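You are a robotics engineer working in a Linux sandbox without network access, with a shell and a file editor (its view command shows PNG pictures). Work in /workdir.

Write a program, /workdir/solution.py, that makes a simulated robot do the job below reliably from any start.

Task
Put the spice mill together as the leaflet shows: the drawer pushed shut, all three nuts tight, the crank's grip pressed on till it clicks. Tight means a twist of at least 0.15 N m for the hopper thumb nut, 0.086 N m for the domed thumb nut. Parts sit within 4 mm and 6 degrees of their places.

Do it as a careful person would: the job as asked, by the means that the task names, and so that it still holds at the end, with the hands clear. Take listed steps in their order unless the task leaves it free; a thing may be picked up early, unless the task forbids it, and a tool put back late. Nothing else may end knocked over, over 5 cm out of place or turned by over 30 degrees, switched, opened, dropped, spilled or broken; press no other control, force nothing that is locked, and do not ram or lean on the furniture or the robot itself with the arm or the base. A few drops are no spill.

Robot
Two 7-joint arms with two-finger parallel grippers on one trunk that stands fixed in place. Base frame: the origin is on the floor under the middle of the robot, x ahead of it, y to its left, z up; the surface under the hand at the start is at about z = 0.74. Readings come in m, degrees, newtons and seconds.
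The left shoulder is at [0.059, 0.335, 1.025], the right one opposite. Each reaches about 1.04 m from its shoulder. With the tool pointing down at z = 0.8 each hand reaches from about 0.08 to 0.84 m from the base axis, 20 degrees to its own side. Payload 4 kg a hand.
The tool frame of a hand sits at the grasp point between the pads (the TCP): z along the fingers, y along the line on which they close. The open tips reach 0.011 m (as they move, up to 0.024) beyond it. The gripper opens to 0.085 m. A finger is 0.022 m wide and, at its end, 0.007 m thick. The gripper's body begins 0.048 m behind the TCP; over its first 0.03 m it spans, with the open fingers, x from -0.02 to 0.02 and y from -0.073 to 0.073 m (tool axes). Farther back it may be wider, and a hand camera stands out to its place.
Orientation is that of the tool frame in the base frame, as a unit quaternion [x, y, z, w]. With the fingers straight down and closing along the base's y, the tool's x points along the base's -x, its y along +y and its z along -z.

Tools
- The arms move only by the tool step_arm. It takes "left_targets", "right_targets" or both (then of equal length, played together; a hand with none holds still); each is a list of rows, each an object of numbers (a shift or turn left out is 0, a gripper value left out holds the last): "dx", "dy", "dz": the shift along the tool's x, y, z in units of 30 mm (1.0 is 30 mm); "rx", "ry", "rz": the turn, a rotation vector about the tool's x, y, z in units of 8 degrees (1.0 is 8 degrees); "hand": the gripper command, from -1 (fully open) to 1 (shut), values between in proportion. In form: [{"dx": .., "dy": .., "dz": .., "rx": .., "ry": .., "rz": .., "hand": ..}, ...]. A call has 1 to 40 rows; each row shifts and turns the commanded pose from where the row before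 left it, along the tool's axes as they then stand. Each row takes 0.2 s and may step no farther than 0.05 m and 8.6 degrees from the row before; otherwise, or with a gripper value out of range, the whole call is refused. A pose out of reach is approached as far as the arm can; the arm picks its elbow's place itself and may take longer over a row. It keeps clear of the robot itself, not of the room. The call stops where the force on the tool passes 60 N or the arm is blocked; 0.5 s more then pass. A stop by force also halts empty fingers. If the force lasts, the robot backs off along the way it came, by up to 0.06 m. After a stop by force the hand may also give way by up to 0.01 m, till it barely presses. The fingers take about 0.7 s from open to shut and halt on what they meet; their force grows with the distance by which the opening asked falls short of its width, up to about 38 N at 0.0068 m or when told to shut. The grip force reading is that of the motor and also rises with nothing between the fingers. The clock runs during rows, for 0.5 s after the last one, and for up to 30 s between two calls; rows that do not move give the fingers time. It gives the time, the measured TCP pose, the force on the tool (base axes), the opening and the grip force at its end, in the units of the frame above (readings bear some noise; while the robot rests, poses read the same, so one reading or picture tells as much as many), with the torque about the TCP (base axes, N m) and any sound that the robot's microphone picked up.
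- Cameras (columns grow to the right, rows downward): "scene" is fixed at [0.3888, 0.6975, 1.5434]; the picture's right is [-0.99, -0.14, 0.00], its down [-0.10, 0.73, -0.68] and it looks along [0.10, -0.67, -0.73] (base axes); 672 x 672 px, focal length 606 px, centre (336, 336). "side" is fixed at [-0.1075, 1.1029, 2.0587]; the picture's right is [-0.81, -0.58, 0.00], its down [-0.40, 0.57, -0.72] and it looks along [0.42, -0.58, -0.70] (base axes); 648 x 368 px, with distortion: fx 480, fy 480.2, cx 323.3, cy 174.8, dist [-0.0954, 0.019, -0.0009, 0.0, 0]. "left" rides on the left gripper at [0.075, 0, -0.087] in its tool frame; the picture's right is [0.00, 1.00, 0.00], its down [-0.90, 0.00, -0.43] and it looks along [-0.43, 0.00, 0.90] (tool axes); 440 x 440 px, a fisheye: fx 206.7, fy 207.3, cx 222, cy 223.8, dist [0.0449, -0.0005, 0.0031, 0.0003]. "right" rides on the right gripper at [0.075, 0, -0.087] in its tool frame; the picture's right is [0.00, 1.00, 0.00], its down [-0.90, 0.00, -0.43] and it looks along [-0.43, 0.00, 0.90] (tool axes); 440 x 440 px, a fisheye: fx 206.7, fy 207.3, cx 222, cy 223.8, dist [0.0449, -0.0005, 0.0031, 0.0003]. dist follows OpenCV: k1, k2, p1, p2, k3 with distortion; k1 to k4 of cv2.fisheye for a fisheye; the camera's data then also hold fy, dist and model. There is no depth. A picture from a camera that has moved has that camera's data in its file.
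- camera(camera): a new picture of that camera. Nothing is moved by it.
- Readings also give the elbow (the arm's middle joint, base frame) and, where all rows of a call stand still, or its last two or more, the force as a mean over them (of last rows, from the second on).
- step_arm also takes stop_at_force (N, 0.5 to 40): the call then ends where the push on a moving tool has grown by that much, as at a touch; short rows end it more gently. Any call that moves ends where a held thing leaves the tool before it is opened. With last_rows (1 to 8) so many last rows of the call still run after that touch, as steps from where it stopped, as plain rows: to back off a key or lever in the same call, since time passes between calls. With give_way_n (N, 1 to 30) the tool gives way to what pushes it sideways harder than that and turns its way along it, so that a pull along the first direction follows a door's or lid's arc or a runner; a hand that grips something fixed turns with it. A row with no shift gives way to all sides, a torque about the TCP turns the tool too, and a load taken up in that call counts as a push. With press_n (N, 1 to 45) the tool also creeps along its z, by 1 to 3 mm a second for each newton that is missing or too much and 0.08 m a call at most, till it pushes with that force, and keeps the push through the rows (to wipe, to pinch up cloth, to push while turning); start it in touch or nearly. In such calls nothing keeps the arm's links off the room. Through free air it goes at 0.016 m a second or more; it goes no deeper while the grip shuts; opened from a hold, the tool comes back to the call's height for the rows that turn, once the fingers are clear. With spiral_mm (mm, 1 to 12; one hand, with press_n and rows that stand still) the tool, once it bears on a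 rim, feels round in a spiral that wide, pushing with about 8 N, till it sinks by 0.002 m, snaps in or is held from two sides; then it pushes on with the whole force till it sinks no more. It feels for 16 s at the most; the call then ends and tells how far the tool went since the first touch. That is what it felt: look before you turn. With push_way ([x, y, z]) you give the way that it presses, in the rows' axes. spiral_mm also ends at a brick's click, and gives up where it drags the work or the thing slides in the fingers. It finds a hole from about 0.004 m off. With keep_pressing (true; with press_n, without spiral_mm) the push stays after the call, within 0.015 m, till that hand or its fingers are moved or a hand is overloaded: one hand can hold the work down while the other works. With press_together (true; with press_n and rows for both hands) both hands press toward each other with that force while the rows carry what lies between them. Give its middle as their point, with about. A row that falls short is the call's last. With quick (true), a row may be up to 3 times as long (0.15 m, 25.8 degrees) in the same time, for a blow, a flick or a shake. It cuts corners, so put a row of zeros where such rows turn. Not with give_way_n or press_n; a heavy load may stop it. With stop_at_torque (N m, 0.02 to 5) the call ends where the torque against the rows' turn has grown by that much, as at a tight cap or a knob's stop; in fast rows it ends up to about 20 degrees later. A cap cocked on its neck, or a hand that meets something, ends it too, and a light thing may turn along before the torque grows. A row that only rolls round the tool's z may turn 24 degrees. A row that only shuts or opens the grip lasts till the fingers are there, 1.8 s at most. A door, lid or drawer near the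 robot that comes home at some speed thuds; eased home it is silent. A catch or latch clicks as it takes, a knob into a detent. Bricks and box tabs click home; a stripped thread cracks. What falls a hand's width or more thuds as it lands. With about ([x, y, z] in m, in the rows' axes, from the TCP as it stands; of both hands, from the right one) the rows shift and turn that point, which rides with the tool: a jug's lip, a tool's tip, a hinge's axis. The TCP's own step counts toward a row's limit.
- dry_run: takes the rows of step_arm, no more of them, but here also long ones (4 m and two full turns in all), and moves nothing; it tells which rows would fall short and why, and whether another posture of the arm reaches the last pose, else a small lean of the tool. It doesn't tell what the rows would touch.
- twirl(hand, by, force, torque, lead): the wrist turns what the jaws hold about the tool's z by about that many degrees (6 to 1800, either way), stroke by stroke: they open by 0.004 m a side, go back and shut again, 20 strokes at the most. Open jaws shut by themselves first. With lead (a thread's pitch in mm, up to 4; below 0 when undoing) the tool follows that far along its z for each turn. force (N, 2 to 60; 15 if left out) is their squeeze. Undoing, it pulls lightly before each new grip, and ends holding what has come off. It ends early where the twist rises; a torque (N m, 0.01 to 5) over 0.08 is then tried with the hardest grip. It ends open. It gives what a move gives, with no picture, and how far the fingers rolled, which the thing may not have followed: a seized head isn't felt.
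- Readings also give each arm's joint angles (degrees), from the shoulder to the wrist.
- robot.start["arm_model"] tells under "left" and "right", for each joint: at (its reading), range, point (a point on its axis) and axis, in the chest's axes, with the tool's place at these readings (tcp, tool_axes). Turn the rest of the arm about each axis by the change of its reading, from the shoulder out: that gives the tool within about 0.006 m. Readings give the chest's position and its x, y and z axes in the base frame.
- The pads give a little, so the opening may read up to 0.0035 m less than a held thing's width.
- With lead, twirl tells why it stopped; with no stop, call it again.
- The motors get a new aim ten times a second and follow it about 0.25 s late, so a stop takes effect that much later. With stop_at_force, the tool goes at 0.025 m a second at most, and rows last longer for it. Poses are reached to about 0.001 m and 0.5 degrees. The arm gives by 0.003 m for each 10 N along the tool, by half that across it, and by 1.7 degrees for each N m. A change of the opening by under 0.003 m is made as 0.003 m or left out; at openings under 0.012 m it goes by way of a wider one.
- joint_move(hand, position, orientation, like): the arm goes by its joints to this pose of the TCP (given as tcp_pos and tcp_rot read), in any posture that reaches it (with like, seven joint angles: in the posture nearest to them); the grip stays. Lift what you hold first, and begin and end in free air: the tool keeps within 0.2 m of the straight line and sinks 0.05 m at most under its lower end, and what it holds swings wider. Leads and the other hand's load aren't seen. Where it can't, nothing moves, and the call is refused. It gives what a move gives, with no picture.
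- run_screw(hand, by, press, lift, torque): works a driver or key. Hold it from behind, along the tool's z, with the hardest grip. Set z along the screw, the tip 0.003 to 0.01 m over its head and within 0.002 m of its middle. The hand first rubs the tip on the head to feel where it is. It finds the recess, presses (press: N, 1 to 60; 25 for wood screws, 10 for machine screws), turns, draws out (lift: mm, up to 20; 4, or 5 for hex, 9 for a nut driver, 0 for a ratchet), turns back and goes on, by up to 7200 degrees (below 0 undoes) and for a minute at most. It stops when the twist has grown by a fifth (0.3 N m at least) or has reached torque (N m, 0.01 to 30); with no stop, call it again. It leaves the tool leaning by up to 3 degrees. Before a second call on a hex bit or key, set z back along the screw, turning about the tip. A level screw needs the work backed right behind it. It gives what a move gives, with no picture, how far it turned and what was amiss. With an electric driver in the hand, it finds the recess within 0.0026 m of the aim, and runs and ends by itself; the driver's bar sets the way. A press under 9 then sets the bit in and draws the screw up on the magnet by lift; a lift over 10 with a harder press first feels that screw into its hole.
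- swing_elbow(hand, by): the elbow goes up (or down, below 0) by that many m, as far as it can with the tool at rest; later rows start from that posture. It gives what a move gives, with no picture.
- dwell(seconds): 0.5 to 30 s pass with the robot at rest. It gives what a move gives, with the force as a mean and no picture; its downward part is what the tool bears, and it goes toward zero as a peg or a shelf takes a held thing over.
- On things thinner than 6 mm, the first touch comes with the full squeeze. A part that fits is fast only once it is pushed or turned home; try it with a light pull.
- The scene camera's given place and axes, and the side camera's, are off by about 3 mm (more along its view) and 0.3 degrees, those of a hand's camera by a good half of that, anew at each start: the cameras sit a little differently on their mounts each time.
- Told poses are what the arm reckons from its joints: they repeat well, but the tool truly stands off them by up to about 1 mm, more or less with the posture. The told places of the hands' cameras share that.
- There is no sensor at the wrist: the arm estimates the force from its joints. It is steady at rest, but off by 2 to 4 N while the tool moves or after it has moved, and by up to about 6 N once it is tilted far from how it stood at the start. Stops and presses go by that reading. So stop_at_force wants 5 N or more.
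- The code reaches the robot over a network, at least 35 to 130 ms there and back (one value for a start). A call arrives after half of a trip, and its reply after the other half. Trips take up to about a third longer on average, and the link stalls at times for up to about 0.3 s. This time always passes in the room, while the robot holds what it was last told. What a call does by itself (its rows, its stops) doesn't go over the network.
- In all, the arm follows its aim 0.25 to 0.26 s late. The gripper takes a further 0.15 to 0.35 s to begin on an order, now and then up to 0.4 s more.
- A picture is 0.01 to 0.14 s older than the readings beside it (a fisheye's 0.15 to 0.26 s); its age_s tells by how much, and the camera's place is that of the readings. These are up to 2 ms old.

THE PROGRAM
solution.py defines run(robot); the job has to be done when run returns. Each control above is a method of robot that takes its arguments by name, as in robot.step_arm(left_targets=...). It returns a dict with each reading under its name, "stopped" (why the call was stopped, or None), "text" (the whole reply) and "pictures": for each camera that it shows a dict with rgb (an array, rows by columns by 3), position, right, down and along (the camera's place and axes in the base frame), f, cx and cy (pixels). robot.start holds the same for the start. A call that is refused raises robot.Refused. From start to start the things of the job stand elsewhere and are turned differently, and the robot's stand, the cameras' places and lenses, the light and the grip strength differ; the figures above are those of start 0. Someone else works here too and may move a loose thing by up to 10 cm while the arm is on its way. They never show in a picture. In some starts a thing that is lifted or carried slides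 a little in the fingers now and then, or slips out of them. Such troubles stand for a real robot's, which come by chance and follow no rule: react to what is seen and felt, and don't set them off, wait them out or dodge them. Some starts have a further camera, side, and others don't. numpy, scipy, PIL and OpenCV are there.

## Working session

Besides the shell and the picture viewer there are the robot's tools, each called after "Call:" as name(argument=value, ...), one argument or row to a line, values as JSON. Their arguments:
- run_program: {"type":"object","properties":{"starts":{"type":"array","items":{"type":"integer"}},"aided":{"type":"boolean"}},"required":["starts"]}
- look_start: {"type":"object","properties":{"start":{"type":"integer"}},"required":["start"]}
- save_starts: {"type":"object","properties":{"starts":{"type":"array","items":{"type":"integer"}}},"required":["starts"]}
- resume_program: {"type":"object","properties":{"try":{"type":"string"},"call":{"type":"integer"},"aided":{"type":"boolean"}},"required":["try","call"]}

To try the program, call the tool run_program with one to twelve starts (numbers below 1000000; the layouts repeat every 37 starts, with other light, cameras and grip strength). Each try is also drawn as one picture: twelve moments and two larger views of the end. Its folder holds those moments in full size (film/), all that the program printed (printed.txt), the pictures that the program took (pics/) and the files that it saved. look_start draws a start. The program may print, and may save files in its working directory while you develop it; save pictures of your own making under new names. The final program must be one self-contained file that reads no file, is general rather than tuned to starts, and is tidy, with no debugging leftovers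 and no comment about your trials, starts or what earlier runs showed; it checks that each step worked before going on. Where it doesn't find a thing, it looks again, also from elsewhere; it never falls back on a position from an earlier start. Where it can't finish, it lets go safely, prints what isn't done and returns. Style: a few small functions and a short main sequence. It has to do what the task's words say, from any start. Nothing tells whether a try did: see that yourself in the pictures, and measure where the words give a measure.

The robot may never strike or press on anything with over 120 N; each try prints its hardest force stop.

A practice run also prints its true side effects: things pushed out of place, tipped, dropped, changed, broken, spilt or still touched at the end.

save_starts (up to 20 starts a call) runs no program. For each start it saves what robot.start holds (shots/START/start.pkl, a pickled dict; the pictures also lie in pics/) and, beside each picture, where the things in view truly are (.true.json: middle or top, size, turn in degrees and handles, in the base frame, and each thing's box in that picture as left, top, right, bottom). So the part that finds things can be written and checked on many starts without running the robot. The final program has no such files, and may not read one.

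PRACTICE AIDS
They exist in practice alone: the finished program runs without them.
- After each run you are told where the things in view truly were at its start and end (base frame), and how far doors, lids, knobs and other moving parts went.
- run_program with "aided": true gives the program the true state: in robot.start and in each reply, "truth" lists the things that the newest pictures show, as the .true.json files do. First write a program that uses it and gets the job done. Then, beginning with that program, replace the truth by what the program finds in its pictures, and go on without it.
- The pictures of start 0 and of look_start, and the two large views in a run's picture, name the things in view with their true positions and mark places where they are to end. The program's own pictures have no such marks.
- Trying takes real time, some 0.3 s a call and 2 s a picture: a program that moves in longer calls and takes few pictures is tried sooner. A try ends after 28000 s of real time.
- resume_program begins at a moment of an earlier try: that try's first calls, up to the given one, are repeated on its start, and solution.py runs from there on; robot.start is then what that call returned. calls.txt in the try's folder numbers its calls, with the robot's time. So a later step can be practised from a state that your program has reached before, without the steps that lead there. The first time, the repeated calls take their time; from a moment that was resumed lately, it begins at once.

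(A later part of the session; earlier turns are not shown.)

```bash
cd /workdir && cat src/f_search.py src/g_plan.py
```

```text
# ---------------------------------------------------------------- finding things in pictures

ENOUGH_CREDIT = 0.46


def find_sheet(thing, guesses, views, span, step):
    """Finds the board or the leaflet within span of one of the guesses."""
    offsets, scored = grid(*[np.arange(-span, span + 1, step)] * 2), []
    for pose in guesses:
        scores = scan(thing.shape, pose, views, offsets)
        scored.append((scores.max(), shift(*offsets[scores.argmax()]) @ pose))
    scored.sort(key=first, reverse=True)
    poses = [fit(thing.shape, pose, views, [8, 8, 0.01, 0.01, 0.01, 2]) for _, pose in scored[:10]]
    thing.pose = max(poses, key=lambda pose: support(thing.shape, pose, views)[0])


def find_board(bench, views):
    middles = grid(np.arange(420, 750, 90), np.arange(-100, 300, 90)) + TABLE_TOP * Z
    find_sheet(bench.board, [shift(*p) @ turn(Z, yaw) for p in middles for yaw in range(-12, 13, 2)], views, 42, 7)


def find_leaflet(bench, views):
    guesses = [bench.board.pose @ shift(*p) @ turn(Z, yaw) @ turn(Y, 36)
               for p in grid((215, 275), range(-210, 160, 60)) for yaw in range(-14, 15, 2)]
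    find_sheet(bench.leaflet, guesses, views, 30, 5)


def colour_cast(bench, views):
    """The tint in which the views show the grey board."""
    points = apply(bench.board.pose, grid(range(-150, 151, 20), range(-280, 281, 20)) + 12 * Z)
    return np.median(np.concatenate([view.tints(points) for view in views]), 0)


def likeness(thing, tint):
    return np.exp(-np.sum(((tint - thing.tint) / (0.17, 0.25 + thing.tint[1] / 5)) ** 4, -1))


def likely_spots(bench, thing, views):
    """Where the views agree on the thing's colour or, for a grey thing, on a knot of edges; the best first."""
    xs, ys = np.arange(-260, 300, 4), np.arange(-500, 470, 4)
    points = apply(bench.board.pose, grid(xs, ys))
    points[:, 2] = np.minimum(bench.ground(points), BOARD_TOP) + thing.core[2]
    hiders = [(other.shape, other.pose) for other in bench.standing(thing) if other.radius > 30]
    total, count = 0, 0
    for view in views:
        index = view.index(view.project(points))
        sign = likeness(thing, view.tint) * (5 * view.knots if thing.radius < 30 else 1)
        weight = view.sees(points, hiders) * unit(view.eye - points)[:, 2] ** 2
        total, count = total + weight * np.log(sign[index] + 0.05), count + weight
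    signs = np.exp((total - 0.6) / (count + 0.2)) * (apply(inv(bench.leaflet.pose), points - thing.core)[:, 0] < 5)
    signs *= np.abs(points[:, 1]) < 500
    for other in bench.standing(thing):
        signs *= np.linalg.norm(points - apply(other.pose, other.core), axis=1) > 1.2 * other.radius
    signs *= bench.obstacles(thing, bench.board, bench.leaflet).query(points, distance_upper_bound=20)[0] > 8
    signs = cv2.GaussianBlur(signs.reshape(len(xs), -1), (0, 0), thing.radius ** 1.3 / 20)
    peaks = np.flatnonzero((signs == ndimage.maximum_filter(signs, thing.radius // 2)) & (signs > 0.06))
    return points[peaks[np.argsort(-signs.flat[peaks])]][:7 if thing.tint is GREY else 4]


def ways_to_lie(bench, thing, spot):
    """The poses that the thing may have with its core at spot, also tipped over the board's edge."""
    local = apply(inv(bench.board.pose), spot)[:2]
    axis = np.argmax(np.abs(local) - (165, 300))
    hinge = np.cross(Z, bench.board.pose[:3, axis]) * np.sign(local[axis])
    at_edge = abs(abs(local[axis]) - (165, 300)[axis]) < thing.radius + 12
    step = np.clip(350 / np.abs(thing.shape.high).max(), 6, 20)
    for tip, tilt in itertools.product(np.array([0, 0.5, 1])[:3 if at_edge else 1] * min(30, 800 / thing.radius), thing.tilts):
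        for yaw in np.arange(0, 360 if tilt % 180 else thing.period or 1, step):
            yield shift(*spot) @ turn(hinge, tip) @ turn(Z, yaw) @ turn(Y, tilt) @ shift(*-thing.core)


def nearest_views(bench, thing, spot, views, count=4):
    points = spot + grid(*[(-thing.radius, 0, thing.radius)] * 2)
    hiders = bench.hiders(thing, shift(*spot))
    worth = [view.sees(points, hiders).mean() / np.linalg.norm(view.eye - spot) for view in views]
    return [views[k] for k in np.argsort(worth)[::-1][:count] if worth[k] > 0.4 * max(worth)]


def credit(bench, thing, pose, views):
    """How well edges and colour bear out that the thing has this pose."""
    hiders, body = bench.hiders(thing, pose), apply(pose, 0.85 * thing.shape.skin[::7] + 0.15 * thing.shape.middle)
    tints = np.concatenate([view.tints(body, hiders) for view in views])
    return support(thing.shape, pose, views, hiders)[0] * likeness(thing, np.median(tints, 0)) if len(tints) else 0


def match(bench, thing, spot, views, tries=5):
    """The pose of the thing near spot that the views bear out best, with its credit."""
    views, scored = nearest_views(bench, thing, spot, views), []
    if not views:
        return 0, None
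    offsets = grid(*[np.linspace(-1, 1, 13 if thing.radius > 30 else 9) * (5 + thing.radius / 3)] * 2)
    for pose in ways_to_lie(bench, thing, spot):
        points = apply(pose, thing.shape.edges[::len(thing.shape.edges) // 80 + 1, 0])
        offsets[:, 2] = np.max(bench.ground(points + offsets[:, None], -1.5) - points[:, 2], 1)
        scores = scan(thing.shape, pose, views[:3], offsets)
        scored.append((scores.max(), shift(*offsets[scores.argmax()]) @ pose))
    scored.sort(key=first, reverse=True)
    starts = [pose for _, pose in scored[:tries]]
    return best_fit(bench, thing, starts + [starts[0] @ turn(X, 1.5)], views, (3, 3, 2, 2, 1.5, 1.5))


def best_fit(bench, thing, starts, views, reaches):
    """The best of the fits from these starts, with its credit. What stands level on its foot or head stays level."""
    fits = []
    for pose in starts:
        level = abs(wrap(tilt_of(pose), 180)) < 1
        slack = [4, 4, 0.01, 0.01, 0.01, 4 if thing.period else 0.01] if level else [4, 4, 0.7, 2, 2, 5]
        pose = fit(thing.shape, pose, views, slack, bench.hiders(thing, pose), reaches)
        if not level and tilt_of(pose) < (2 if thing.period else 6):
            fits.append(best_fit(bench, thing, [bench.resting(thing, upright(pose))], views, reaches))
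        else:
            fits.append((credit(bench, thing, pose, views) + 0.04 * level, pose))
    return max(fits, key=first)


def confirm(bench, thing, views):
    """Refines the pose of a thing that should be about where it was; tells whether it is there."""
    offsets = grid(*[np.arange(-24, 25, 2)] * 2)
    shifted = shift(*offsets[scan(thing.shape, thing.pose, views, offsets).argmax()]) @ thing.pose
    score, pose = best_fit(bench, thing, [thing.pose, shifted], views, (5, 4, 3, 2, 2, 1.5))
    if score > ENOUGH_CREDIT:
        bench.put(thing, pose)
    return score > ENOUGH_CREDIT


def search(bench, thing, spots, views):
    """Looks for a thing at the spots; gives those at which it may be, if it is not clearly at any."""
    found = sorted([(*match(bench, thing, spot, views), spot) for spot in spots], key=first, reverse=True)
    score, pose, _ = found[0] if found else (0, None, None)
    if thing is bench.case and pose is not None:
        score, pose = best_fit(bench, thing, [pose, pose @ turn(Z, 90)], nearest_views(bench, thing, pose[:3, 3], views), (3, 2, 1.5))
    bench.put(thing, pose if score > ENOUGH_CREDIT else None)
    return [spot for score, _, spot in found[:2] if thing.pose is None and score > ENOUGH_CREDIT / 2]


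# ---------------------------------------------------------------- planning

SPARE_OPENING = 14


def effort(arm, thing, pose, hold, without=()):
    """How awkward it is for the arm to take or leave the thing at this pose; inf where it cannot."""
    bench, tool, opening = arm.bench, pose @ hold.pose, hold.width + SPARE_OPENING
    if not (arm.spans(tool) and arm.spans(shift(z=50) @ tool)
            and min(bench.headroom(tool, hold.width), bench.headroom(tool, opening)) > 0.7):
        return np.inf
    points = bench.obstacles(thing, bench.board, *bench.riders(thing), *without).data
    gap = min(hand_gap(shift(z=height) @ tool, opening, points) for height in (0, 25, 50))
    joints = arm.solve(tool) if gap > 2.5 else None
    if joints is None or arm.solve(shift(z=50) @ tool) is None:
        return np.inf
    return (joints[6] / 100) ** 2 + (joints[4] / 80) ** 2 + max(0, 30 - joints[3]) / 15 + 12 / min(gap, 15) + unease(tool, hold)


def unease(tool, hold):
    """Leaning hands and short lines of touch make a hold less sure."""
    return ((180 - tilt_of(tool)) / 30) ** 2 + 10 * tool[2, 1] ** 2 + 30 / hold.length


def easiest(arm, thing, poses, hold, without=()):
    return min(((effort(arm, thing, pose, hold, without), pose) for pose in poses), key=first)


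def grasps(bench, thing, holds):
    """The cost, arm, hold and pose (one that looks the same) of each way to take the thing; the surest come first."""
    options = [(unease(tool, hold), hold, pose) for pose, hold in itertools.product(thing.alike(thing.pose), holds)
               if (tool := pose @ hold.pose)[2, 2] < -0.53 and abs(tool[2, 1]) < 0.45]
    for (_, hold, pose), arm in itertools.product(sorted(options, key=first), bench.arms):
        cost = effort(arm, thing, pose, hold)
        if cost < np.inf:
            yield cost, arm, hold, pose


def plan_mounting(bench, thing, goals):
    """The arm, hold, pose and goal for taking an upright thing straight to one of the goals; or None."""
    plans = [(np.inf,)]
    for arm, hold in itertools.product(bench.arms, thing.holds[:None if thing is bench.case else 1 + thing.period // 360]):
        taking, pose = easiest(arm, thing, thing.alike(thing.pose), hold)
        if taking < np.inf:
            leaving, goal = easiest(arm, thing, goals, hold, [bench.case, *bench.riders(bench.case)])
            blind = thing.name == "drawer" and hold.pose[1, 0] > 0
            plans.append((taking + 2 * leaving + 4 * blind, arm, hold, pose, goal))
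    return min(plans, key=first)[1:] or None


def in_the_way(site, points, margin=0):
    """Which points lie where the case stands, and which where the drawer is brought up to it."""
    x, y, _ = np.transpose(apply(inv(site), points))
    return np.maximum(abs(x), abs(y)) < 72 + margin, (abs(x) < 60 + margin) & (y < -60) & (y > -215 - margin)


def free_spots(bench, thing):
    """Places on the board to set a thing down; first those that are roomy, near and in reach of both arms."""
    spots = apply(bench.board.pose, grid(range(-140, 141, 14), range(-275, 276, 14)) + 12 * Z)
    free = bench.obstacles(thing, bench.board).query(spots + 10 * Z)[0] - thing.radius
    edge = cloud(((bench.board.shape, tuple(bench.board.pose.ravel())),)).query(spots)[0] - thing.radius
    stretch = np.max([arm.stretch(spots + (WRIST + 60) * Z) for arm in bench.arms], 0)
    cost = (np.maximum(0, stretch - 660) / 25 + np.maximum(0, 60 - free) / 10 + np.maximum(0, 30 - edge) / 10
            + np.linalg.norm(spots - thing.pose[:3, 3], axis=1) / 300)
    usable = (free > 15) & (edge > 10)
    if bench.site is not None and thing is not bench.case:
        usable &= ~in_the_way(bench.site, spots, thing.elbowroom + 4)[0] & ~in_the_way(bench.site, spots, thing.radius + 10)[1]
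    return spots[usable][np.argsort(cost[usable])]


@functools.cache
def holds_to_leave(thing, tilt):
    """The holds in which the thing can be set down at this tilt, each with its unease there."""
    rest = turn(Y, tilt)
    floor = apply(rest, thing.shape.edges[:, 0])[:, 2].min()
    return {hold: unease(tool, hold) for hold in thing.holds if (tool := rest @ hold.pose)[2, 2] < -0.53
            and apply(tool, box_corners(hand_boxes(hold.width)))[..., 2].min() > floor + 0.7}


def is_progress(bench, thing, pose):
    """Whether the thing can go on from this pose: to its seat if it is upright, else to stand upright."""
    site = bench.case.pose if bench.site is None else bench.site
    if bench.site is not None and np.any(in_the_way(site, apply(pose, thing.shape.skin), 4)):
        return False
    with supposing({thing: pose, bench.case: site}):
        if tilt_of(pose) < 1:
            return plan_mounting(bench, thing, [site @ seat for seat in thing.seats[::1 + len(thing.seats) // 8]]) is not None
        holds = [hold for hold in holds_to_leave(thing, 0) if (pose @ hold.pose)[2, 2] < -0.6]
        return any(effort(arm, thing, pose, hold) < np.inf for hold in holds[::1 + len(holds) // 7] for arm in bench.arms)


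def resting_place(arm, thing, hold, tilt, spots, onward=True):
    """A pose at this tilt, on the first of the spots that suits, in which the arm can leave the thing; or None."""
    bench = arm.bench
    for spot in spots:
        poses = [bench.resting(thing, around @ turn(Y, tilt) @ shift(*-thing.core)) for around in all_round(shift(*spot), 20)]
        options = [(effort(arm, thing, pose, hold), pose) for pose in poses if arm.spans(pose @ hold.pose) and bench.room(thing, pose) > 10]
        for cost, pose in sorted(options, key=first):
            if cost < np.inf and (not onward or is_progress(bench, thing, pose)):
                return pose
    return None


def plan_move(bench, thing):
    """The arm, hold, pose and goal for taking a thing to a free spot, upright or else on its side; or None."""
    spots = free_spots(bench, thing)
    for tilt in thing.tilts[:2]:
        holds, best = holds_to_leave(thing, tilt), {}
        for _, arm, hold, pose in sorted(itertools.islice(grasps(bench, thing, holds), 120), key=lambda way: way[0] + holds[way[2]]):
            best.setdefault((arm, hold), pose)
        for some, count in ((spots[:12:4], 12), (spots[12::len(spots) // 25 + 1], 6)):
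            for (arm, hold), pose in list(best.items())[:count]:
                goal = resting_place(arm, thing, hold, tilt, some)
                if goal is not None:
                    return arm, hold, pose, goal
    return None


def plan_steadying(bench, crank):
    """The cost, arm and pose for keeping the crank's end between the fingers while the other hand is on the nut."""
    points, plans = bench.obstacles(*bench.riders(bench.case)).data, [(np.inf, None, None)]
    for arm, lean in itertools.product(bench.arms, (60, 48, 72)):
        tool = crank @ shift(CRANK_PIN) @ turn(Y, lean) @ turn(Z, 180) @ DOWN @ shift(z=8 - tip_reach(22))
        joints = [arm.solve(tool @ shift(z=-back)) for back in (0, 35)]
        if (all(angles is not None for angles in joints) and hand_gap(tool @ shift(z=-35), 40, points) > 15
                and arm.partner.spans(shift(*crank[:3, 3] + 90 * Z) @ DOWN)):
            plans.append((abs(joints[0][4]) / 100 + abs(joints[0][6]) / 200 - arm.side * crank[1, 0] + abs(lean - 60) / 8, arm, tool))
    return min(plans, key=first)


def plan_crank(bench):
    """The cost and seat of a crank that can be steadied; best toward a corner, where a press will not tip the mill."""
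    return min(((plan_steadying(bench, bench.case.pose @ seat)[0] + abs(wrap(heading(seat[:3, 0]) - 45, 90)) / 20, seat)
                for seat in all_round(shift(z=DECK + CRANK_SEAT))), key=first)


def possible_sites(bench):
    """The cost of each pose for the case, the pose, the parts that have to make way, and those that crowd it."""
    case, drawer = bench.case, bench.things["drawer"]
    skins = {thing: apply(thing.pose, thing.shape.skin[::5]) for thing in bench.standing(case)}
    skins[bench.board] = skins[bench.board][skins[bench.board][:, 2] > BOARD_TOP + 1]
    cores = {part: (apply(part.pose, part.core), part.elbowroom) for part in bench.parts if part in skins}
    marks = np.array([[0, 0, 190], [STUD, STUD, 130], [-STUD, -STUD, 130], [0, -185, 100]]) + WRIST * Z
    spots = grid(range(-90, 91, 15), range(-210, 211, 15)) + 12 * Z
    for site in [case.pose] + [site for spot in spots for site in all_round(bench.board.pose @ shift(*spot))]:
        stretch = np.array([arm.stretch(apply(site, marks)) for arm in bench.arms])
        reached, moved = (stretch > 330) & (stretch < 715), site is not case.pose
        if reached[:, 0].all() and reached.any(0).all() and np.all(np.abs(apply(inv(bench.board.pose), site[:3, 3])[:2]) < (115, 250)):
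            near, blockers = [part for part in cores if in_the_way(site, *cores[part])[0]], []
            for thing, skin in skins.items():
                under, before = in_the_way(site, skin, 44 if thing is bench.leaflet else 4)
                if ((under.any() or thing in near) and (moved or thing is bench.leaflet)) or (before.any() and thing is not drawer):
                    blockers.append(thing)
            cost = sum(1 + thing.radius / 40 for thing in blockers) + (~reached).sum(0) @ [0, 0.2, 0.2, 0.3]
            cost += moved * (1.5 + np.linalg.norm(site[:3, 3] - case.pose[:3, 3]) / 200 + abs(rotvec(site @ inv(case.pose))[2]) / 300)
            if bench.board not in blockers and bench.leaflet not in blockers:
                yield cost + max(0, stretch[:, 0].max() - 660) / 100, site, blockers, near


def plan_site(bench):
    """Where the case is to stand so that the hands reach it and the drawer can go in; and the parts in the way."""
    case, drawer = bench.case, bench.things["drawer"]
    can_take = functools.cache(lambda thing: any(grasps(bench, thing, thing.holds)))
    for _, site, blockers, near in sorted(possible_sites(bench), key=first):
        if all(map(can_take, blockers + near)):
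            with supposing(dict.fromkeys(blockers)):
                if site is not case.pose and not plan_mounting(bench, case, [site]):
                    continue
                with supposing({case: site}):
                    if plan_crank(bench)[0] < np.inf and any(effort(arm, drawer, site @ drawer.seats[0], hold, [case]) < np.inf
                                                             for arm in bench.arms for hold in drawer.holds[:2]):
                        return site, blockers
    raise Trouble("there is no room for the case")
```

```bash
cd /workdir && cat src/h_skills.py
```

```text
# ---------------------------------------------------------------- looking round

def take_turn(arm, opening):
    if not arm.partner.busy:
        arm.partner.park()
    arm.set_fingers(opening)


def tour(arm, spots):
    """The views from above the spots."""
    take_turn(arm, FULL_OPENING)
    views, lowest = [], arm.bench.obstacles(arm.bench.leaflet).data[:, 2].max() + 50
    for x, y, z in spots:
        goal = shift(x, y, max(z, lowest)) @ turn(Z, 90 * arm.side) @ DOWN @ shift(-75)
        goal[1, 3] = np.clip(goal[1, 3], -430, 430)
        nearer = (shift(-back) @ goal for back in range(0, 400, 15))
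        arm.go(next((pose for pose in nearer if arm.solve(pose) is not None), goal))
        views.append(arm.look())
    return views


def tour_board(arm, aside=0):
    spots = [(x + aside, (y + aside) * arm.side - 10, 165) for x, y in ((-85, 275), (125, 275), (125, 90), (-85, 90))]
    return tour(arm, apply(arm.bench.board.pose, spots))


def find_furniture(bench, aside):
    """Finds the board and the leaflet, tunes the cameras, and gives the close views of the board."""
    views = {arm: [] for arm in bench.arms}
    for arm in bench.arms:
        arm.set_fingers(FULL_OPENING)
        views[arm].append(arm.look())
    for arm in bench.arms:
        arm.settle(arm.home, arm.solve(arm.home))
    for arm in bench.arms:
        views[arm] += tour(arm, [(540 + aside, 80 + 110 * arm.side, 1050)])
    find_board(bench, sum(views.values(), []))
    for arm in bench.arms:
        views[arm] += tour_board(arm, aside)
        arm.calibrate(views[arm])
        cast = colour_cast(bench, views[arm])
        arm.cast += cast
        for view in views[arm]:
            view.tint -= cast
    bench.board.pose = fit(bench.board.shape, bench.board.pose, sum(views.values(), []), [8, 8, 0.01, 0.01, 0.01, 2])
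    find_leaflet(bench, sum(views.values(), []))
    return [view for some in views.values() for view in some[1:]]


def peek(bench, points, eyes):
    """A view of the points, past the fingers, from one of the eyes, the earlier ones preferred; or None."""
    options = []
    for (rank, eye), lean, yaw in itertools.product(enumerate(eyes), (0, 20, 40), range(0, 360, 30)):
        rays = unit(points - eye)
        tool = shift(*eye) @ turn(unit(np.cross(rays.mean(0), Z)), lean) @ turn(Z, yaw) @ DOWN @ shift(*-CAMERA_MOUNT[:3, 3])
        askew = np.degrees(np.arccos(rays @ (tool @ CAMERA_MOUNT)[:3, 2])).max()
        if askew < 48 and hand_gap(tool, FULL_OPENING, np.concatenate([eye + far * rays for far in range(50, 141, 6)])) > 3:
            options += [(rank + (askew + lean) / 25 + 0.5 * (arm.aim is arm.home), arm, tool)
                        for arm in bench.arms if arm.spans(tool)]
    for _, arm, tool in sorted(options, key=first):
        if bench.clearance(tool, FULL_OPENING) > 22 and arm.solve(tool) is not None:
            take_turn(arm, FULL_OPENING)
            arm.go(tool)
            return arm.look()
    return None


def peek_round(bench, spot):
    """Close views of a spot from up to three sides."""
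    points = spot + grid(*[(-20, 0, 20)] * 2)
    views = [peek(bench, points, [spot + apply(turn(Z, side + aside), (far, 0, high))
                                  for far, high in ((70, 130), (110, 170)) for aside in (0, 30, -30)])
             for side in (90, 180, 270)]
    return [view for view in views if view]


def survey(bench):
    """Looks the table over: is all where it was, and where is what is missing?"""
    aside, case, before = next(bench.asides), bench.case, bench.case.pose
    if bench.leaflet.pose is None:
        views = find_furniture(bench, aside)
    else:
        views = [view for arm in bench.arms for view in tour_board(arm, aside)]
    loose = [thing for thing in (case, *bench.parts) if thing.seat is None]
    for thing in loose:
        if thing.pose is not None and not confirm(bench, thing, nearest_views(bench, thing, thing.pose[:3, 3], views)):
            bench.put(thing, None)
    doubts = [(thing, spot) for thing in loose if thing.pose is None
              for spot in search(bench, thing, likely_spots(bench, thing, views), views)]
    for thing, spot in doubts:
        if thing.pose is None:
            search(bench, thing, [spot], peek_round(bench, spot))
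    if case.pose is None:
        bench.put(case, before)
        raise Trouble("the case was not found")
    if before is not None and case.pose[:3, 0] @ before[:3, 0] < 0:  # from above, its front looks like its back
        bench.put(case, case.pose @ turn(Z, 180))


# ---------------------------------------------------------------- taking and leaving things

DITHER = [(0.42 * np.sqrt(k) * np.cos(2.4 * k), 0.42 * np.sqrt(k) * np.sin(2.4 * k)) for k in range(30)]


def sight(arm, thing, views=()):
    """Looks at a thing from where the hand is, to learn just where it stands."""
    views = [*views, arm.look()]
    if arm.held:
        refit(arm, views[-1])
    if not confirm(arm.bench, thing, views):
        raise Trouble(f"the {thing.name} is not where it was")
    return views


def refit(arm, view, lifted=True):
    """Corrects how the load sits in the hand; once lifted it can only sink, and swing about the line between the pads."""
    thing, before = arm.held, view.tool @ arm.in_hand
    pads = shift(*apply(view.tool, (tip_reach(arm.opening) - 6) * Z)) @ turn(Z, heading(view.tool[:3, 1]) - 90)
    lever = apply(inv(pads) @ before, thing.shape.middle)[0]
    slack = [0.1, 0.01, 2, 0.01, 0.2 + abs(lever) / 10, 0.01] if lifted else [1, 0.2, 0.01, 0.01, 0.01, 0.01]
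    slips = [(0, 0), *itertools.product((2, 5), {0, np.clip(round(lever / 20), -1, 1) * 5})][:None if lifted else 1]
    poses = [fit(thing.shape, pads @ shift(z=-sink) @ turn(Y, swing) @ inv(pads) @ before, [view], slack, (), (3, 2, 2, 1.5), pads)
             for sink, swing in slips]
    arm.in_hand = inv(view.tool) @ max(poses, key=lambda pose: support(thing.shape, pose, [view])[0] + 0.05 * (pose is poses[0]))
    arm.check_load()


def reseat(bench, part, views):
    """Learns from the views just how a mounted part sits in the case."""
    pose = fit(part.shape, part.pose, views, [2, 2, 0.01, 0.01, 0.01, 3 if part.period else 0.01],
               bench.hiders(part, part.pose), (3, 2, 2, 1.5))
    part.pose, part.seat = pose, inv(bench.case.pose) @ pose


def come_down(arm, thing, hold):
    """Brings the open hand round a thing, by sight."""
    take_turn(arm, hold.width + SPARE_OPENING)
    arm.go(shift(z=50) @ thing.pose @ hold.pose)
    before, views = thing.pose, sight(arm, thing)
    if np.linalg.norm(thing.pose[:3, 3] - before[:3, 3]) > 6 and effort(arm, thing, thing.pose, hold) == np.inf:
        raise Trouble(f"the {thing.name} has moved")
    arm.line(shift(z=22) @ thing.pose @ hold.pose, 12)
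    sight(arm, thing, views)
    tool = thing.pose @ hold.pose
    tool = shift(z=max(0, 0.7 - arm.bench.headroom(tool, hold.width))) @ tool
    if not arm.line(tool, 5, stop_at_force=7):
        raise Trouble(f"the fingers met something at the {thing.name}")
    arm.settle(tool)


def pick(arm, thing, hold, pose):
    arm.bench.put(thing, pose)
    come_down(arm, thing, hold)
    arm.set_fingers(0)
    if not max(2, hold.width - 5) < arm.opening < hold.width + 3:
        raise Trouble(f"the fingers did not close on the {thing.name}")
    arm.held, arm.hold, arm.in_hand = thing, hold, inv(arm.pose) @ thing.pose
    arm.in_hand[1, 3] = inv(hold.pose)[1, 3]
    refit(arm, arm.look(), lifted=False)
    arm.rise(15, 5)
    refit(arm, arm.look())


def put_down(arm, goal):
    """Leaves the load at goal and looks how it has come to stand."""
    bench, thing = arm.bench, arm.held
    arm.go(shift(z=14) @ goal @ inv(arm.in_hand), 12)
    refit(arm, arm.look())
    arm.line(shift(z=5) @ goal @ inv(arm.in_hand), 5)
    arm.line(shift(z=-1) @ goal @ inv(arm.in_hand), 2, stop_at_force=5)
    arm.release()
    arm.withdraw()
    bench.put(thing, goal)
    sight(arm, thing)


def with_neighbours(bench, thing):
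    """The thing and then the loose parts close to it."""
    gaps = [(np.linalg.norm(apply(part.pose, part.shape.skin) - apply(thing.pose, thing.core), axis=1).min(), part)
            for part in bench.parts if part is not thing and part.pose is not None and part.seat is None]
    return [thing] + [part for gap, part in sorted(gaps, key=first) if gap < thing.radius + 60]


def set_aside(bench, wanted):
    """Takes a thing to a free spot; where the hand cannot get at it, it takes a neighbour away instead."""
    for thing in with_neighbours(bench, wanted):
        plan = plan_move(bench, thing)
        if plan:
            arm, hold, pose, goal = plan
            pick(arm, thing, hold, pose)
            return put_down(arm, goal)
    raise Trouble(f"there is no way to take hold of the {wanted.name}")


def fetch(bench, thing):
    """Picks a part up for one of its seats, after standing it up within reach if need be; gives the arm and the seat."""
    if thing.pose is None:
        raise Trouble(f"the {thing.name} was not found")
    for _ in range(6):
        plan = tilt_of(thing.pose) < 2.5 and plan_mounting(bench, thing, [bench.case.pose @ seat for seat in thing.seats])
        if plan:
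            arm, hold, pose, goal = plan
            pick(arm, thing, hold, pose)
            return arm, inv(bench.case.pose) @ goal
        set_aside(bench, thing)
    raise Trouble(f"the {thing.name} could not be made ready")


def sink(arm, seat, feel):
    """Lets the load down, with feel in a spiral wherever it is held up; gives how far over its seat it stays."""
    def height():
        return (inv(arm.bench.case.pose @ seat) @ arm.load)[2, 3]

    before = np.inf
    while 2.5 < height() < before - 1.5:
        arm.rise(-2 - height(), 2, stop_at_force=5)
        before = height()
        if feel and before > 2.5:
            arm.follow([arm.aim] * 3, press_n=8, spiral_mm=3)
    return height()


def lower(arm, seat):
    """Brings the load to its seat by sight and feel; gives the seat. A spiral would only turn the crank under the grip."""
    bench, thing, crank = arm.bench, arm.held, arm.bench.things["crank"]
    on_crank, height = thing.name == "grip", thing.entry + 1

    def over(x, y, z):
        return bench.case.pose @ shift(x, y, z) @ seat @ inv(arm.in_hand)

    arm.go(over(0, 0, thing.entry + 30), 12)
    sight(arm, bench.case)
    arm.line(over(0, 0, thing.entry + 5), 10)
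    for x, y in DITHER[:None if on_crank else 6]:
        views = sight(arm, bench.case)
        if on_crank:
            reseat(bench, crank, views)
            seat = shift(*apply(crank.seat, (CRANK_PIN, 0, 7)) - seat[:3, 3]) @ seat
        arm.settle(over(x, y, height + 2))
        height = sink(arm, seat, not on_crank)
        if height < 2.5:
            return seat
        arm.rise(5)
    arm.rise(thing.entry + 10 - height, 5)
    raise Trouble(f"the {thing.name} did not go down on its seat")


def leave(arm, seat):
    """Lets go of a mounted part and looks that it stays on its seat."""
    bench, thing = arm.bench, arm.held
    arm.release()
    thing.seat = seat
    arm.rise(50, 10)
    if best_fit(bench, thing, [bench.case.pose @ seat], sight(arm, bench.case), (3, 2, 1.5))[0] < 0.15:
        thing.seat = thing.pose = None
        raise Trouble(f"the {thing.name} is not on its seat")


def look_on_seat(bench, thing):
    """A part that is nowhere on the table may have dropped on its seat."""
    pose = bench.case.pose @ thing.seats[0]
    views = peek_round(bench, apply(pose, thing.core))
    if views and confirm(bench, bench.case, views) and best_fit(bench, thing, [pose], views, (3, 2, 1.5))[0] > ENOUGH_CREDIT:
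        thing.pose, thing.seat = pose, thing.seats[0]


def mount(bench, thing):
    if thing.pose is None:
        look_on_seat(bench, thing)
    if thing.seat is None:
        arm, seat = fetch(bench, thing)
        leave(arm, lower(arm, seat))


def let_go(bench):
    """Frees both hands: a load is set down, fingers are opened and drawn back."""
    for arm in sorted(bench.arms, key=lambda arm: tilt_of(arm.pose), reverse=True):
        if arm.held:
            arm.rise(30, 10)
            thing, hold = arm.held, dataclasses.replace(arm.hold, pose=inv(arm.in_hand))
            spots = free_spots(bench, thing)[:60:4]
            goals = (resting_place(arm, thing, hold, tilt, spots, onward)
                     for onward in (thing is not bench.case, False) for tilt in thing.tilts)
            put_down(arm, next((goal for goal in goals if goal is not None), bench.resting(thing, thing.pose)))
        elif arm.aim is not arm.home:
            arm.set_fingers(min(FULL_OPENING, arm.opening + 10))
            arm.withdraw()
```

```bash
cd /workdir && cat src/i_steps.py
```

```text
# ---------------------------------------------------------------- the steps of the leaflet

FRONT, SHUT = np.array([0, -58.5, 30]), shift(0, -6, FLOOR)


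def find_parts(bench):
    for _ in range(3):
        survey(bench)
        if all(part.pose is not None for part in bench.parts):
            break


def view_front(bench, pose, sideways):
    """A view of the side of the case that is its front if it has this pose; None if no hand gets there."""
    eyes = [FRONT + (x, -out, up) for out, up in ((130, 125), (110, 150), (160, 165), (80, 150), (110, 200)) for x in sideways]
    return peek(bench, apply(pose, [FRONT + (x, -5, -5) for x in range(-54, 55, 9)]), apply(pose, eyes))


def openness(view, pose):
    """How much darker the middle of the front is than the ends of the walls beside it."""
    def shade(xs):
        points = apply(pose, [(x, FRONT[1], z) for x in xs for z in range(14, 36, 2)])
        return np.log(np.median(view.image[view.index(view.project(points))][:, 0]) + 5)
    return max(shade(side * np.arange(50, 57)) - shade(side * np.arange(38, 45)) for side in (-1, 1))


def find_front(bench):
    case, signs = bench.case, []
    for spin in (0, 180):
        view = view_front(bench, case.pose @ turn(Z, spin), (0, 40, -40, 80, -80))
        signs.append(openness(view, case.pose @ turn(Z, spin)) if view and confirm(bench, case, [view]) else None)
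    if signs == [None, None]:
        raise Trouble("the sides of the case could not be seen")
    bench.put(case, case.pose @ turn(Z, 180 * np.argmax([0.3 if sign is None else sign for sign in signs])))


def place_case(bench):
    """Sees to it that the case stands in reach, with room before its open side."""
    find_front(bench)
    for _ in range(10):
        bench.site, blockers = plan_site(bench)
        if blockers:
            set_aside(bench, blockers[0])
        elif bench.site is bench.case.pose:
            return
        else:
            arm, hold, pose, goal = plan_mounting(bench, bench.case, [bench.site])
            pick(arm, bench.case, hold, pose)
            put_down(arm, goal)
    raise Trouble("no room could be made before the case")


def insert_drawer(bench):
    case, drawer = bench.case, bench.things["drawer"]
    if bench.site is None or np.abs(case.pose - bench.site).max() > 20:
        place_case(bench)
    arm, _ = fetch(bench, drawer)

    def at(y, x=0.0, z=0.0):
        return case.pose @ shift(x, y, FLOOR + 2.2 + z) @ inv(arm.in_hand)

    arm.go(at(-135), 8)
    for x, z in ((0, 0), (0, 2), (1.2, 0.5), (-1.2, 0.5), (0, -1.5), (0, 4)):
        for _ in range(2):
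            sight(arm, case)
            arm.settle(at(-127, x, z))
        free = arm.line(at(-108, x, z), 3, stop_at_force=6)
        sight(arm, case)
        if free and (inv(case.pose) @ arm.load)[1, 3] > -110:
            break
        arm.line(at(-132), 5)
    else:
        raise Trouble("the drawer did not go into the case")
    for y in (-85, -48):
        arm.line(at(y), 4, stop_at_force=8)
        sight(arm, case)
    drawer.seat = inv(case.pose) @ arm.load
    arm.release()
    arm.rise(60, 10)
    bench.site = None


def drawer_out(bench):
    """Looks how far the drawer stands out of the case."""
    case, drawer = bench.case, bench.things["drawer"]
    view = view_front(bench, case.pose, (80, -80, 40, -40, 0))
    if view is None or not confirm(bench, case, [view]):
        raise Trouble("the front of the case could not be seen")
    hiders = bench.hiders(drawer, case.pose)
    out = max(np.arange(-1, 80), key=lambda y: support(drawer.shape, case.pose @ shift(y=-y) @ SHUT, [view], hiders)[0])
    drawer.seat = shift(y=-out) @ SHUT
    bench.put(case, case.pose)
    return out


def shut_drawer(bench):
    """Pushes the knob with the edge of the shut fingers till the drawer is seen to be home."""
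    def pusher(out, side):
        return (bench.case.pose @ shift(0, -76 - out, 29) @ turn(X, 20) @ turn(Z, 90 * side) @ DOWN @ shift(11 * side, 0, -18))

    for _ in range(4):
        out = drawer_out(bench)
        if out < 2:
            return
        ways = [(arm, side) for side in (1, -1) for arm in sorted(bench.arms, key=lambda arm: arm.aim is arm.home)
                if bench.clearance(pusher(out + 12, side), 0) > 3
                and all(arm.solve(pusher(y, side)) is not None for y in (out + 12, -3))]
        if not ways:
            break
        arm, side = ways[0]
        take_turn(arm, 0)
        arm.go(pusher(out + 12, side), 10)
        arm.line(pusher(-3, side), 4, stop_at_force=8)
        arm.line(pusher(25, side), 10)
        bench.things["drawer"].seat = SHUT
        bench.put(bench.case, bench.case.pose)
    raise Trouble("the drawer is not shut")


def ease_on(arm, nut):
    """A stroke with a back-turn after each step, which keeps the spindle's square in the middle of its play in the crank."""
    arm.roll([(arm.side * arm.joints[6] - 100) / -12] * 12)
    arm.set_fingers(nut.width - 3)
    arm.roll([22, 23, 0, -15, 0] * 7)
    arm.set_fingers(nut.width + 10)
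    nut.turned += 210


def tighten(arm, nut, torque, gently=False):
    """Runs a nut down its thread till it takes the torque, and checks that it is down and turns no more."""
    _, nut.pose = easiest(arm, nut, nut.alike(nut.pose), nut.holds[0])
    come_down(arm, nut, nut.holds[0])
    arm.set_fingers(nut.width - 3)
    arm.follow([arm.aim @ turn(Z, 6 * k) for k in range(6)], press_n=4)
    for _ in range(12):
        if gently and 1650 < nut.turned < 2100:
            ease_on(arm, nut)
            continue
        rolled, tight = arm.twirl(580, torque)
        nut.turned += rolled
        nut.seat[2, 3] = nut.seats[0][2, 3] - min(THREAD, nut.turned / 360)
        if tight and rolled < 15 and nut.turned > 1600:
            arm.rise(50, 10)
            return
    raise Trouble(f"the {nut.name} did not get tight")


def fit_nut(bench, nut):
    mount(bench, nut)
    arm = min(bench.arms, key=lambda arm: easiest(arm, nut, nut.alike(nut.pose), nut.holds[0])[0] + (arm.aim is arm.home))
    tighten(arm, nut, 0.2)


def square_spindle(bench, seat):
    """Pinches the spindle's square and turns it to suit the crank's seat; learns just where the spindle stands."""
    case, spindle = bench.case, bench.things["spindle"]
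    hold = shift(z=64 + tip_reach(7)) @ DOWN
    _, arm, yaw = min(((abs(joints[6]) + 50 * (arm.aim is arm.home), arm, yaw) for arm in bench.arms
                       for yaw in heading(seat[:3, 0]) + np.arange(0, 360, 90)
                       if (joints := arm.solve(shift(z=30) @ spindle.pose @ turn(Z, yaw - heading(spindle.seat[:3, 0])) @ hold)) is not None),
                      key=first, default=(0, None, 0))
    if arm is None:
        raise Trouble("no hand reaches the spindle")

    def pinch(spin, up=0):
        return case.pose @ shift(*spindle.seat[:3, 3] + up * Z) @ turn(Z, yaw + spin) @ hold

    take_turn(arm, 18)
    arm.go(pinch(0, 25))
    reseat(bench, spindle, sight(arm, case))
    arm.line(pinch(0), 5, stop_at_force=6)
    for spin in (0, 45, 22, -22):
        arm.line(pinch(spin))
        arm.set_fingers(0)
        arm.follow([arm.aim] * 3)
        if arm.opening < 7.9:
            break
        arm.set_fingers(18)
    arm.line(pinch(0))
    arm.set_fingers(18)
    arm.rise(25)
    spindle.seat = shift(*spindle.seat[:3, 3]) @ turn(Z, yaw)
    reseat(bench, spindle, sight(arm, case))


def fit_crank(bench):
    crank, (cost, seat) = bench.things["crank"], plan_crank(bench)
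    if cost == np.inf:
        raise Trouble("no hand could steady the crank")
    if crank.seat is None and crank.pose is not None:
        square_spindle(bench, seat)
    crank.seats = [shift(*bench.things["spindle"].seat[:2, 3]) @ seat]
    mount(bench, crank)


def read_crank(bench):
    """Looks where the crank points."""
    case, crank = bench.case, bench.things["crank"]
    eyes = [(x, y, z) for z in (165, 200) for x, y in ((60, 70), (60, -70), (130, 0), (-20, 0))]
    view = peek(bench, apply(crank.pose, grid(range(0, 100, 12), (-10, 10))), apply(crank.pose, eyes))
    if view is None or not confirm(bench, case, [view]):
        raise Trouble("the crank could not be seen")
    crank.pose = max(all_round(crank.pose, 3), key=lambda pose: support(crank.shape, pose, [view])[0])
    reseat(bench, crank, [view])


def fit_dome(bench):
    """Screws the domed nut on while the other hand keeps the crank, and with it the spindle, from turning."""
    dome = bench.things["domed nut"]
    dome.seats = all_round(shift(*bench.things["spindle"].seat[:2, 3], DOME_SEAT + THREAD))
    mount(bench, dome)
    read_crank(bench)
    _, arm, tool = plan_steadying(bench, bench.things["crank"].pose)
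    if arm is None:
        raise Trouble("no hand reaches the crank's end")
    take_turn(arm, 40)
    arm.go(tool @ shift(z=-35))
    if not arm.line(tool, 6, stop_at_force=7):
        raise Trouble("the fingers met the crank")
    arm.set_fingers(22)
    arm.busy = True
    try:
        tighten(arm.partner, dome, 0.15, gently=True)
    finally:
        arm.busy = False
    arm.partner.park()
    arm.set_fingers(40)
    arm.withdraw()


def press_grip(bench, grip):
    """Presses on the grip with the shut fingers till it snaps, then lifts the crank's end by as much as it gave."""
    hold = grip.holds[0]
    _, pose, arm = min(((cost + (arm.aim is arm.home), pose, arm) for arm in bench.arms
                        for cost, pose in [easiest(arm, grip, grip.alike(grip.pose), hold)]), key=first)
    on_top = shift(z=35 - grip.tips + tip_reach(0) - tip_reach(hold.width)) @ pose @ hold.pose
    take_turn(arm, 0)
    arm.go(shift(z=10) @ on_top, 5)
    arm.rise(-20, 2, stop_at_force=5)
    for force in range(12, 40, 6):
        if "snap" not in bench.sounds:
            arm.follow([arm.aim] * 8, press_n=force)
    sag = np.clip(on_top[2, 3] - arm.pose[2, 3], 0, 6)
    arm.rise(18, 6)
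    arm.set_fingers(hold.width + SPARE_OPENING)
    arm.settle(shift(z=25) @ pose @ hold.pose)
    arm.rise(-25 - sag, 5, stop_at_force=7)
    arm.set_fingers(0)
    arm.rise(sag, 1, stop_at_force=8)
    arm.set_fingers(hold.width + SPARE_OPENING)
    arm.rise(50, 10)


def fit_grip(bench):
    crank, grip = bench.things["crank"], bench.things["grip"]
    read_crank(bench)
    grip.seats = all_round(crank.seat @ shift(CRANK_PIN, 0, 7))
    if grip.seat is not None:
        grip.seat, grip.pose = grip.seats[0], bench.case.pose @ grip.seats[0]
    bench.sounds = ""
    mount(bench, grip)
    press_grip(bench, grip)
    if "snap" not in bench.sounds:
        raise Trouble("the grip did not click")


def on(name, action):
    return lambda bench: action(bench, bench.things[name])


STEPS = {
    "find the parts": find_parts,
    "stand the case in reach": place_case,
    "slide the drawer in": insert_drawer,
    "push the drawer shut": shut_drawer,
    "set the grinding ring in": on("ring", mount),
    "set the spindle in": on("spindle", mount),
    "set the hopper on": on("hopper", mount),
    "tighten the first hopper nut": on("first nut", fit_nut),
    "tighten the second hopper nut": on("second nut", fit_nut),
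    "set the crank on": fit_crank,
    "tighten the domed nut": fit_dome,
    "press the grip on": fit_grip,
    "see that the drawer is still shut": shut_drawer,
}


def stand_clear(bench):
    for arm in bench.arms:
        arm.park()


def succeeds(robot, bench, *actions):
    try:
        for action in actions:
            action(bench)
    except (Trouble, robot.Refused) as trouble:
        print("Trouble:", trouble)
        return False
    return True


def carry_out(robot, bench, step):
    """Does a step; after a trouble it frees the hands, looks the table over anew and tries again."""
    return succeeds(robot, bench, step) or any(succeeds(robot, bench, let_go, survey, step) for _ in range(9))


def run(robot):
    bench, left = Bench(robot), list(STEPS)
    while left and carry_out(robot, bench, STEPS[left[0]]):
        left.pop(0)
    if not any(succeeds(robot, bench, let_go, stand_clear) for _ in range(3)):
        left.append("take the hands clear")
    print("Not done: " + "; ".join(left) if left else "The spice mill is put together.")
```

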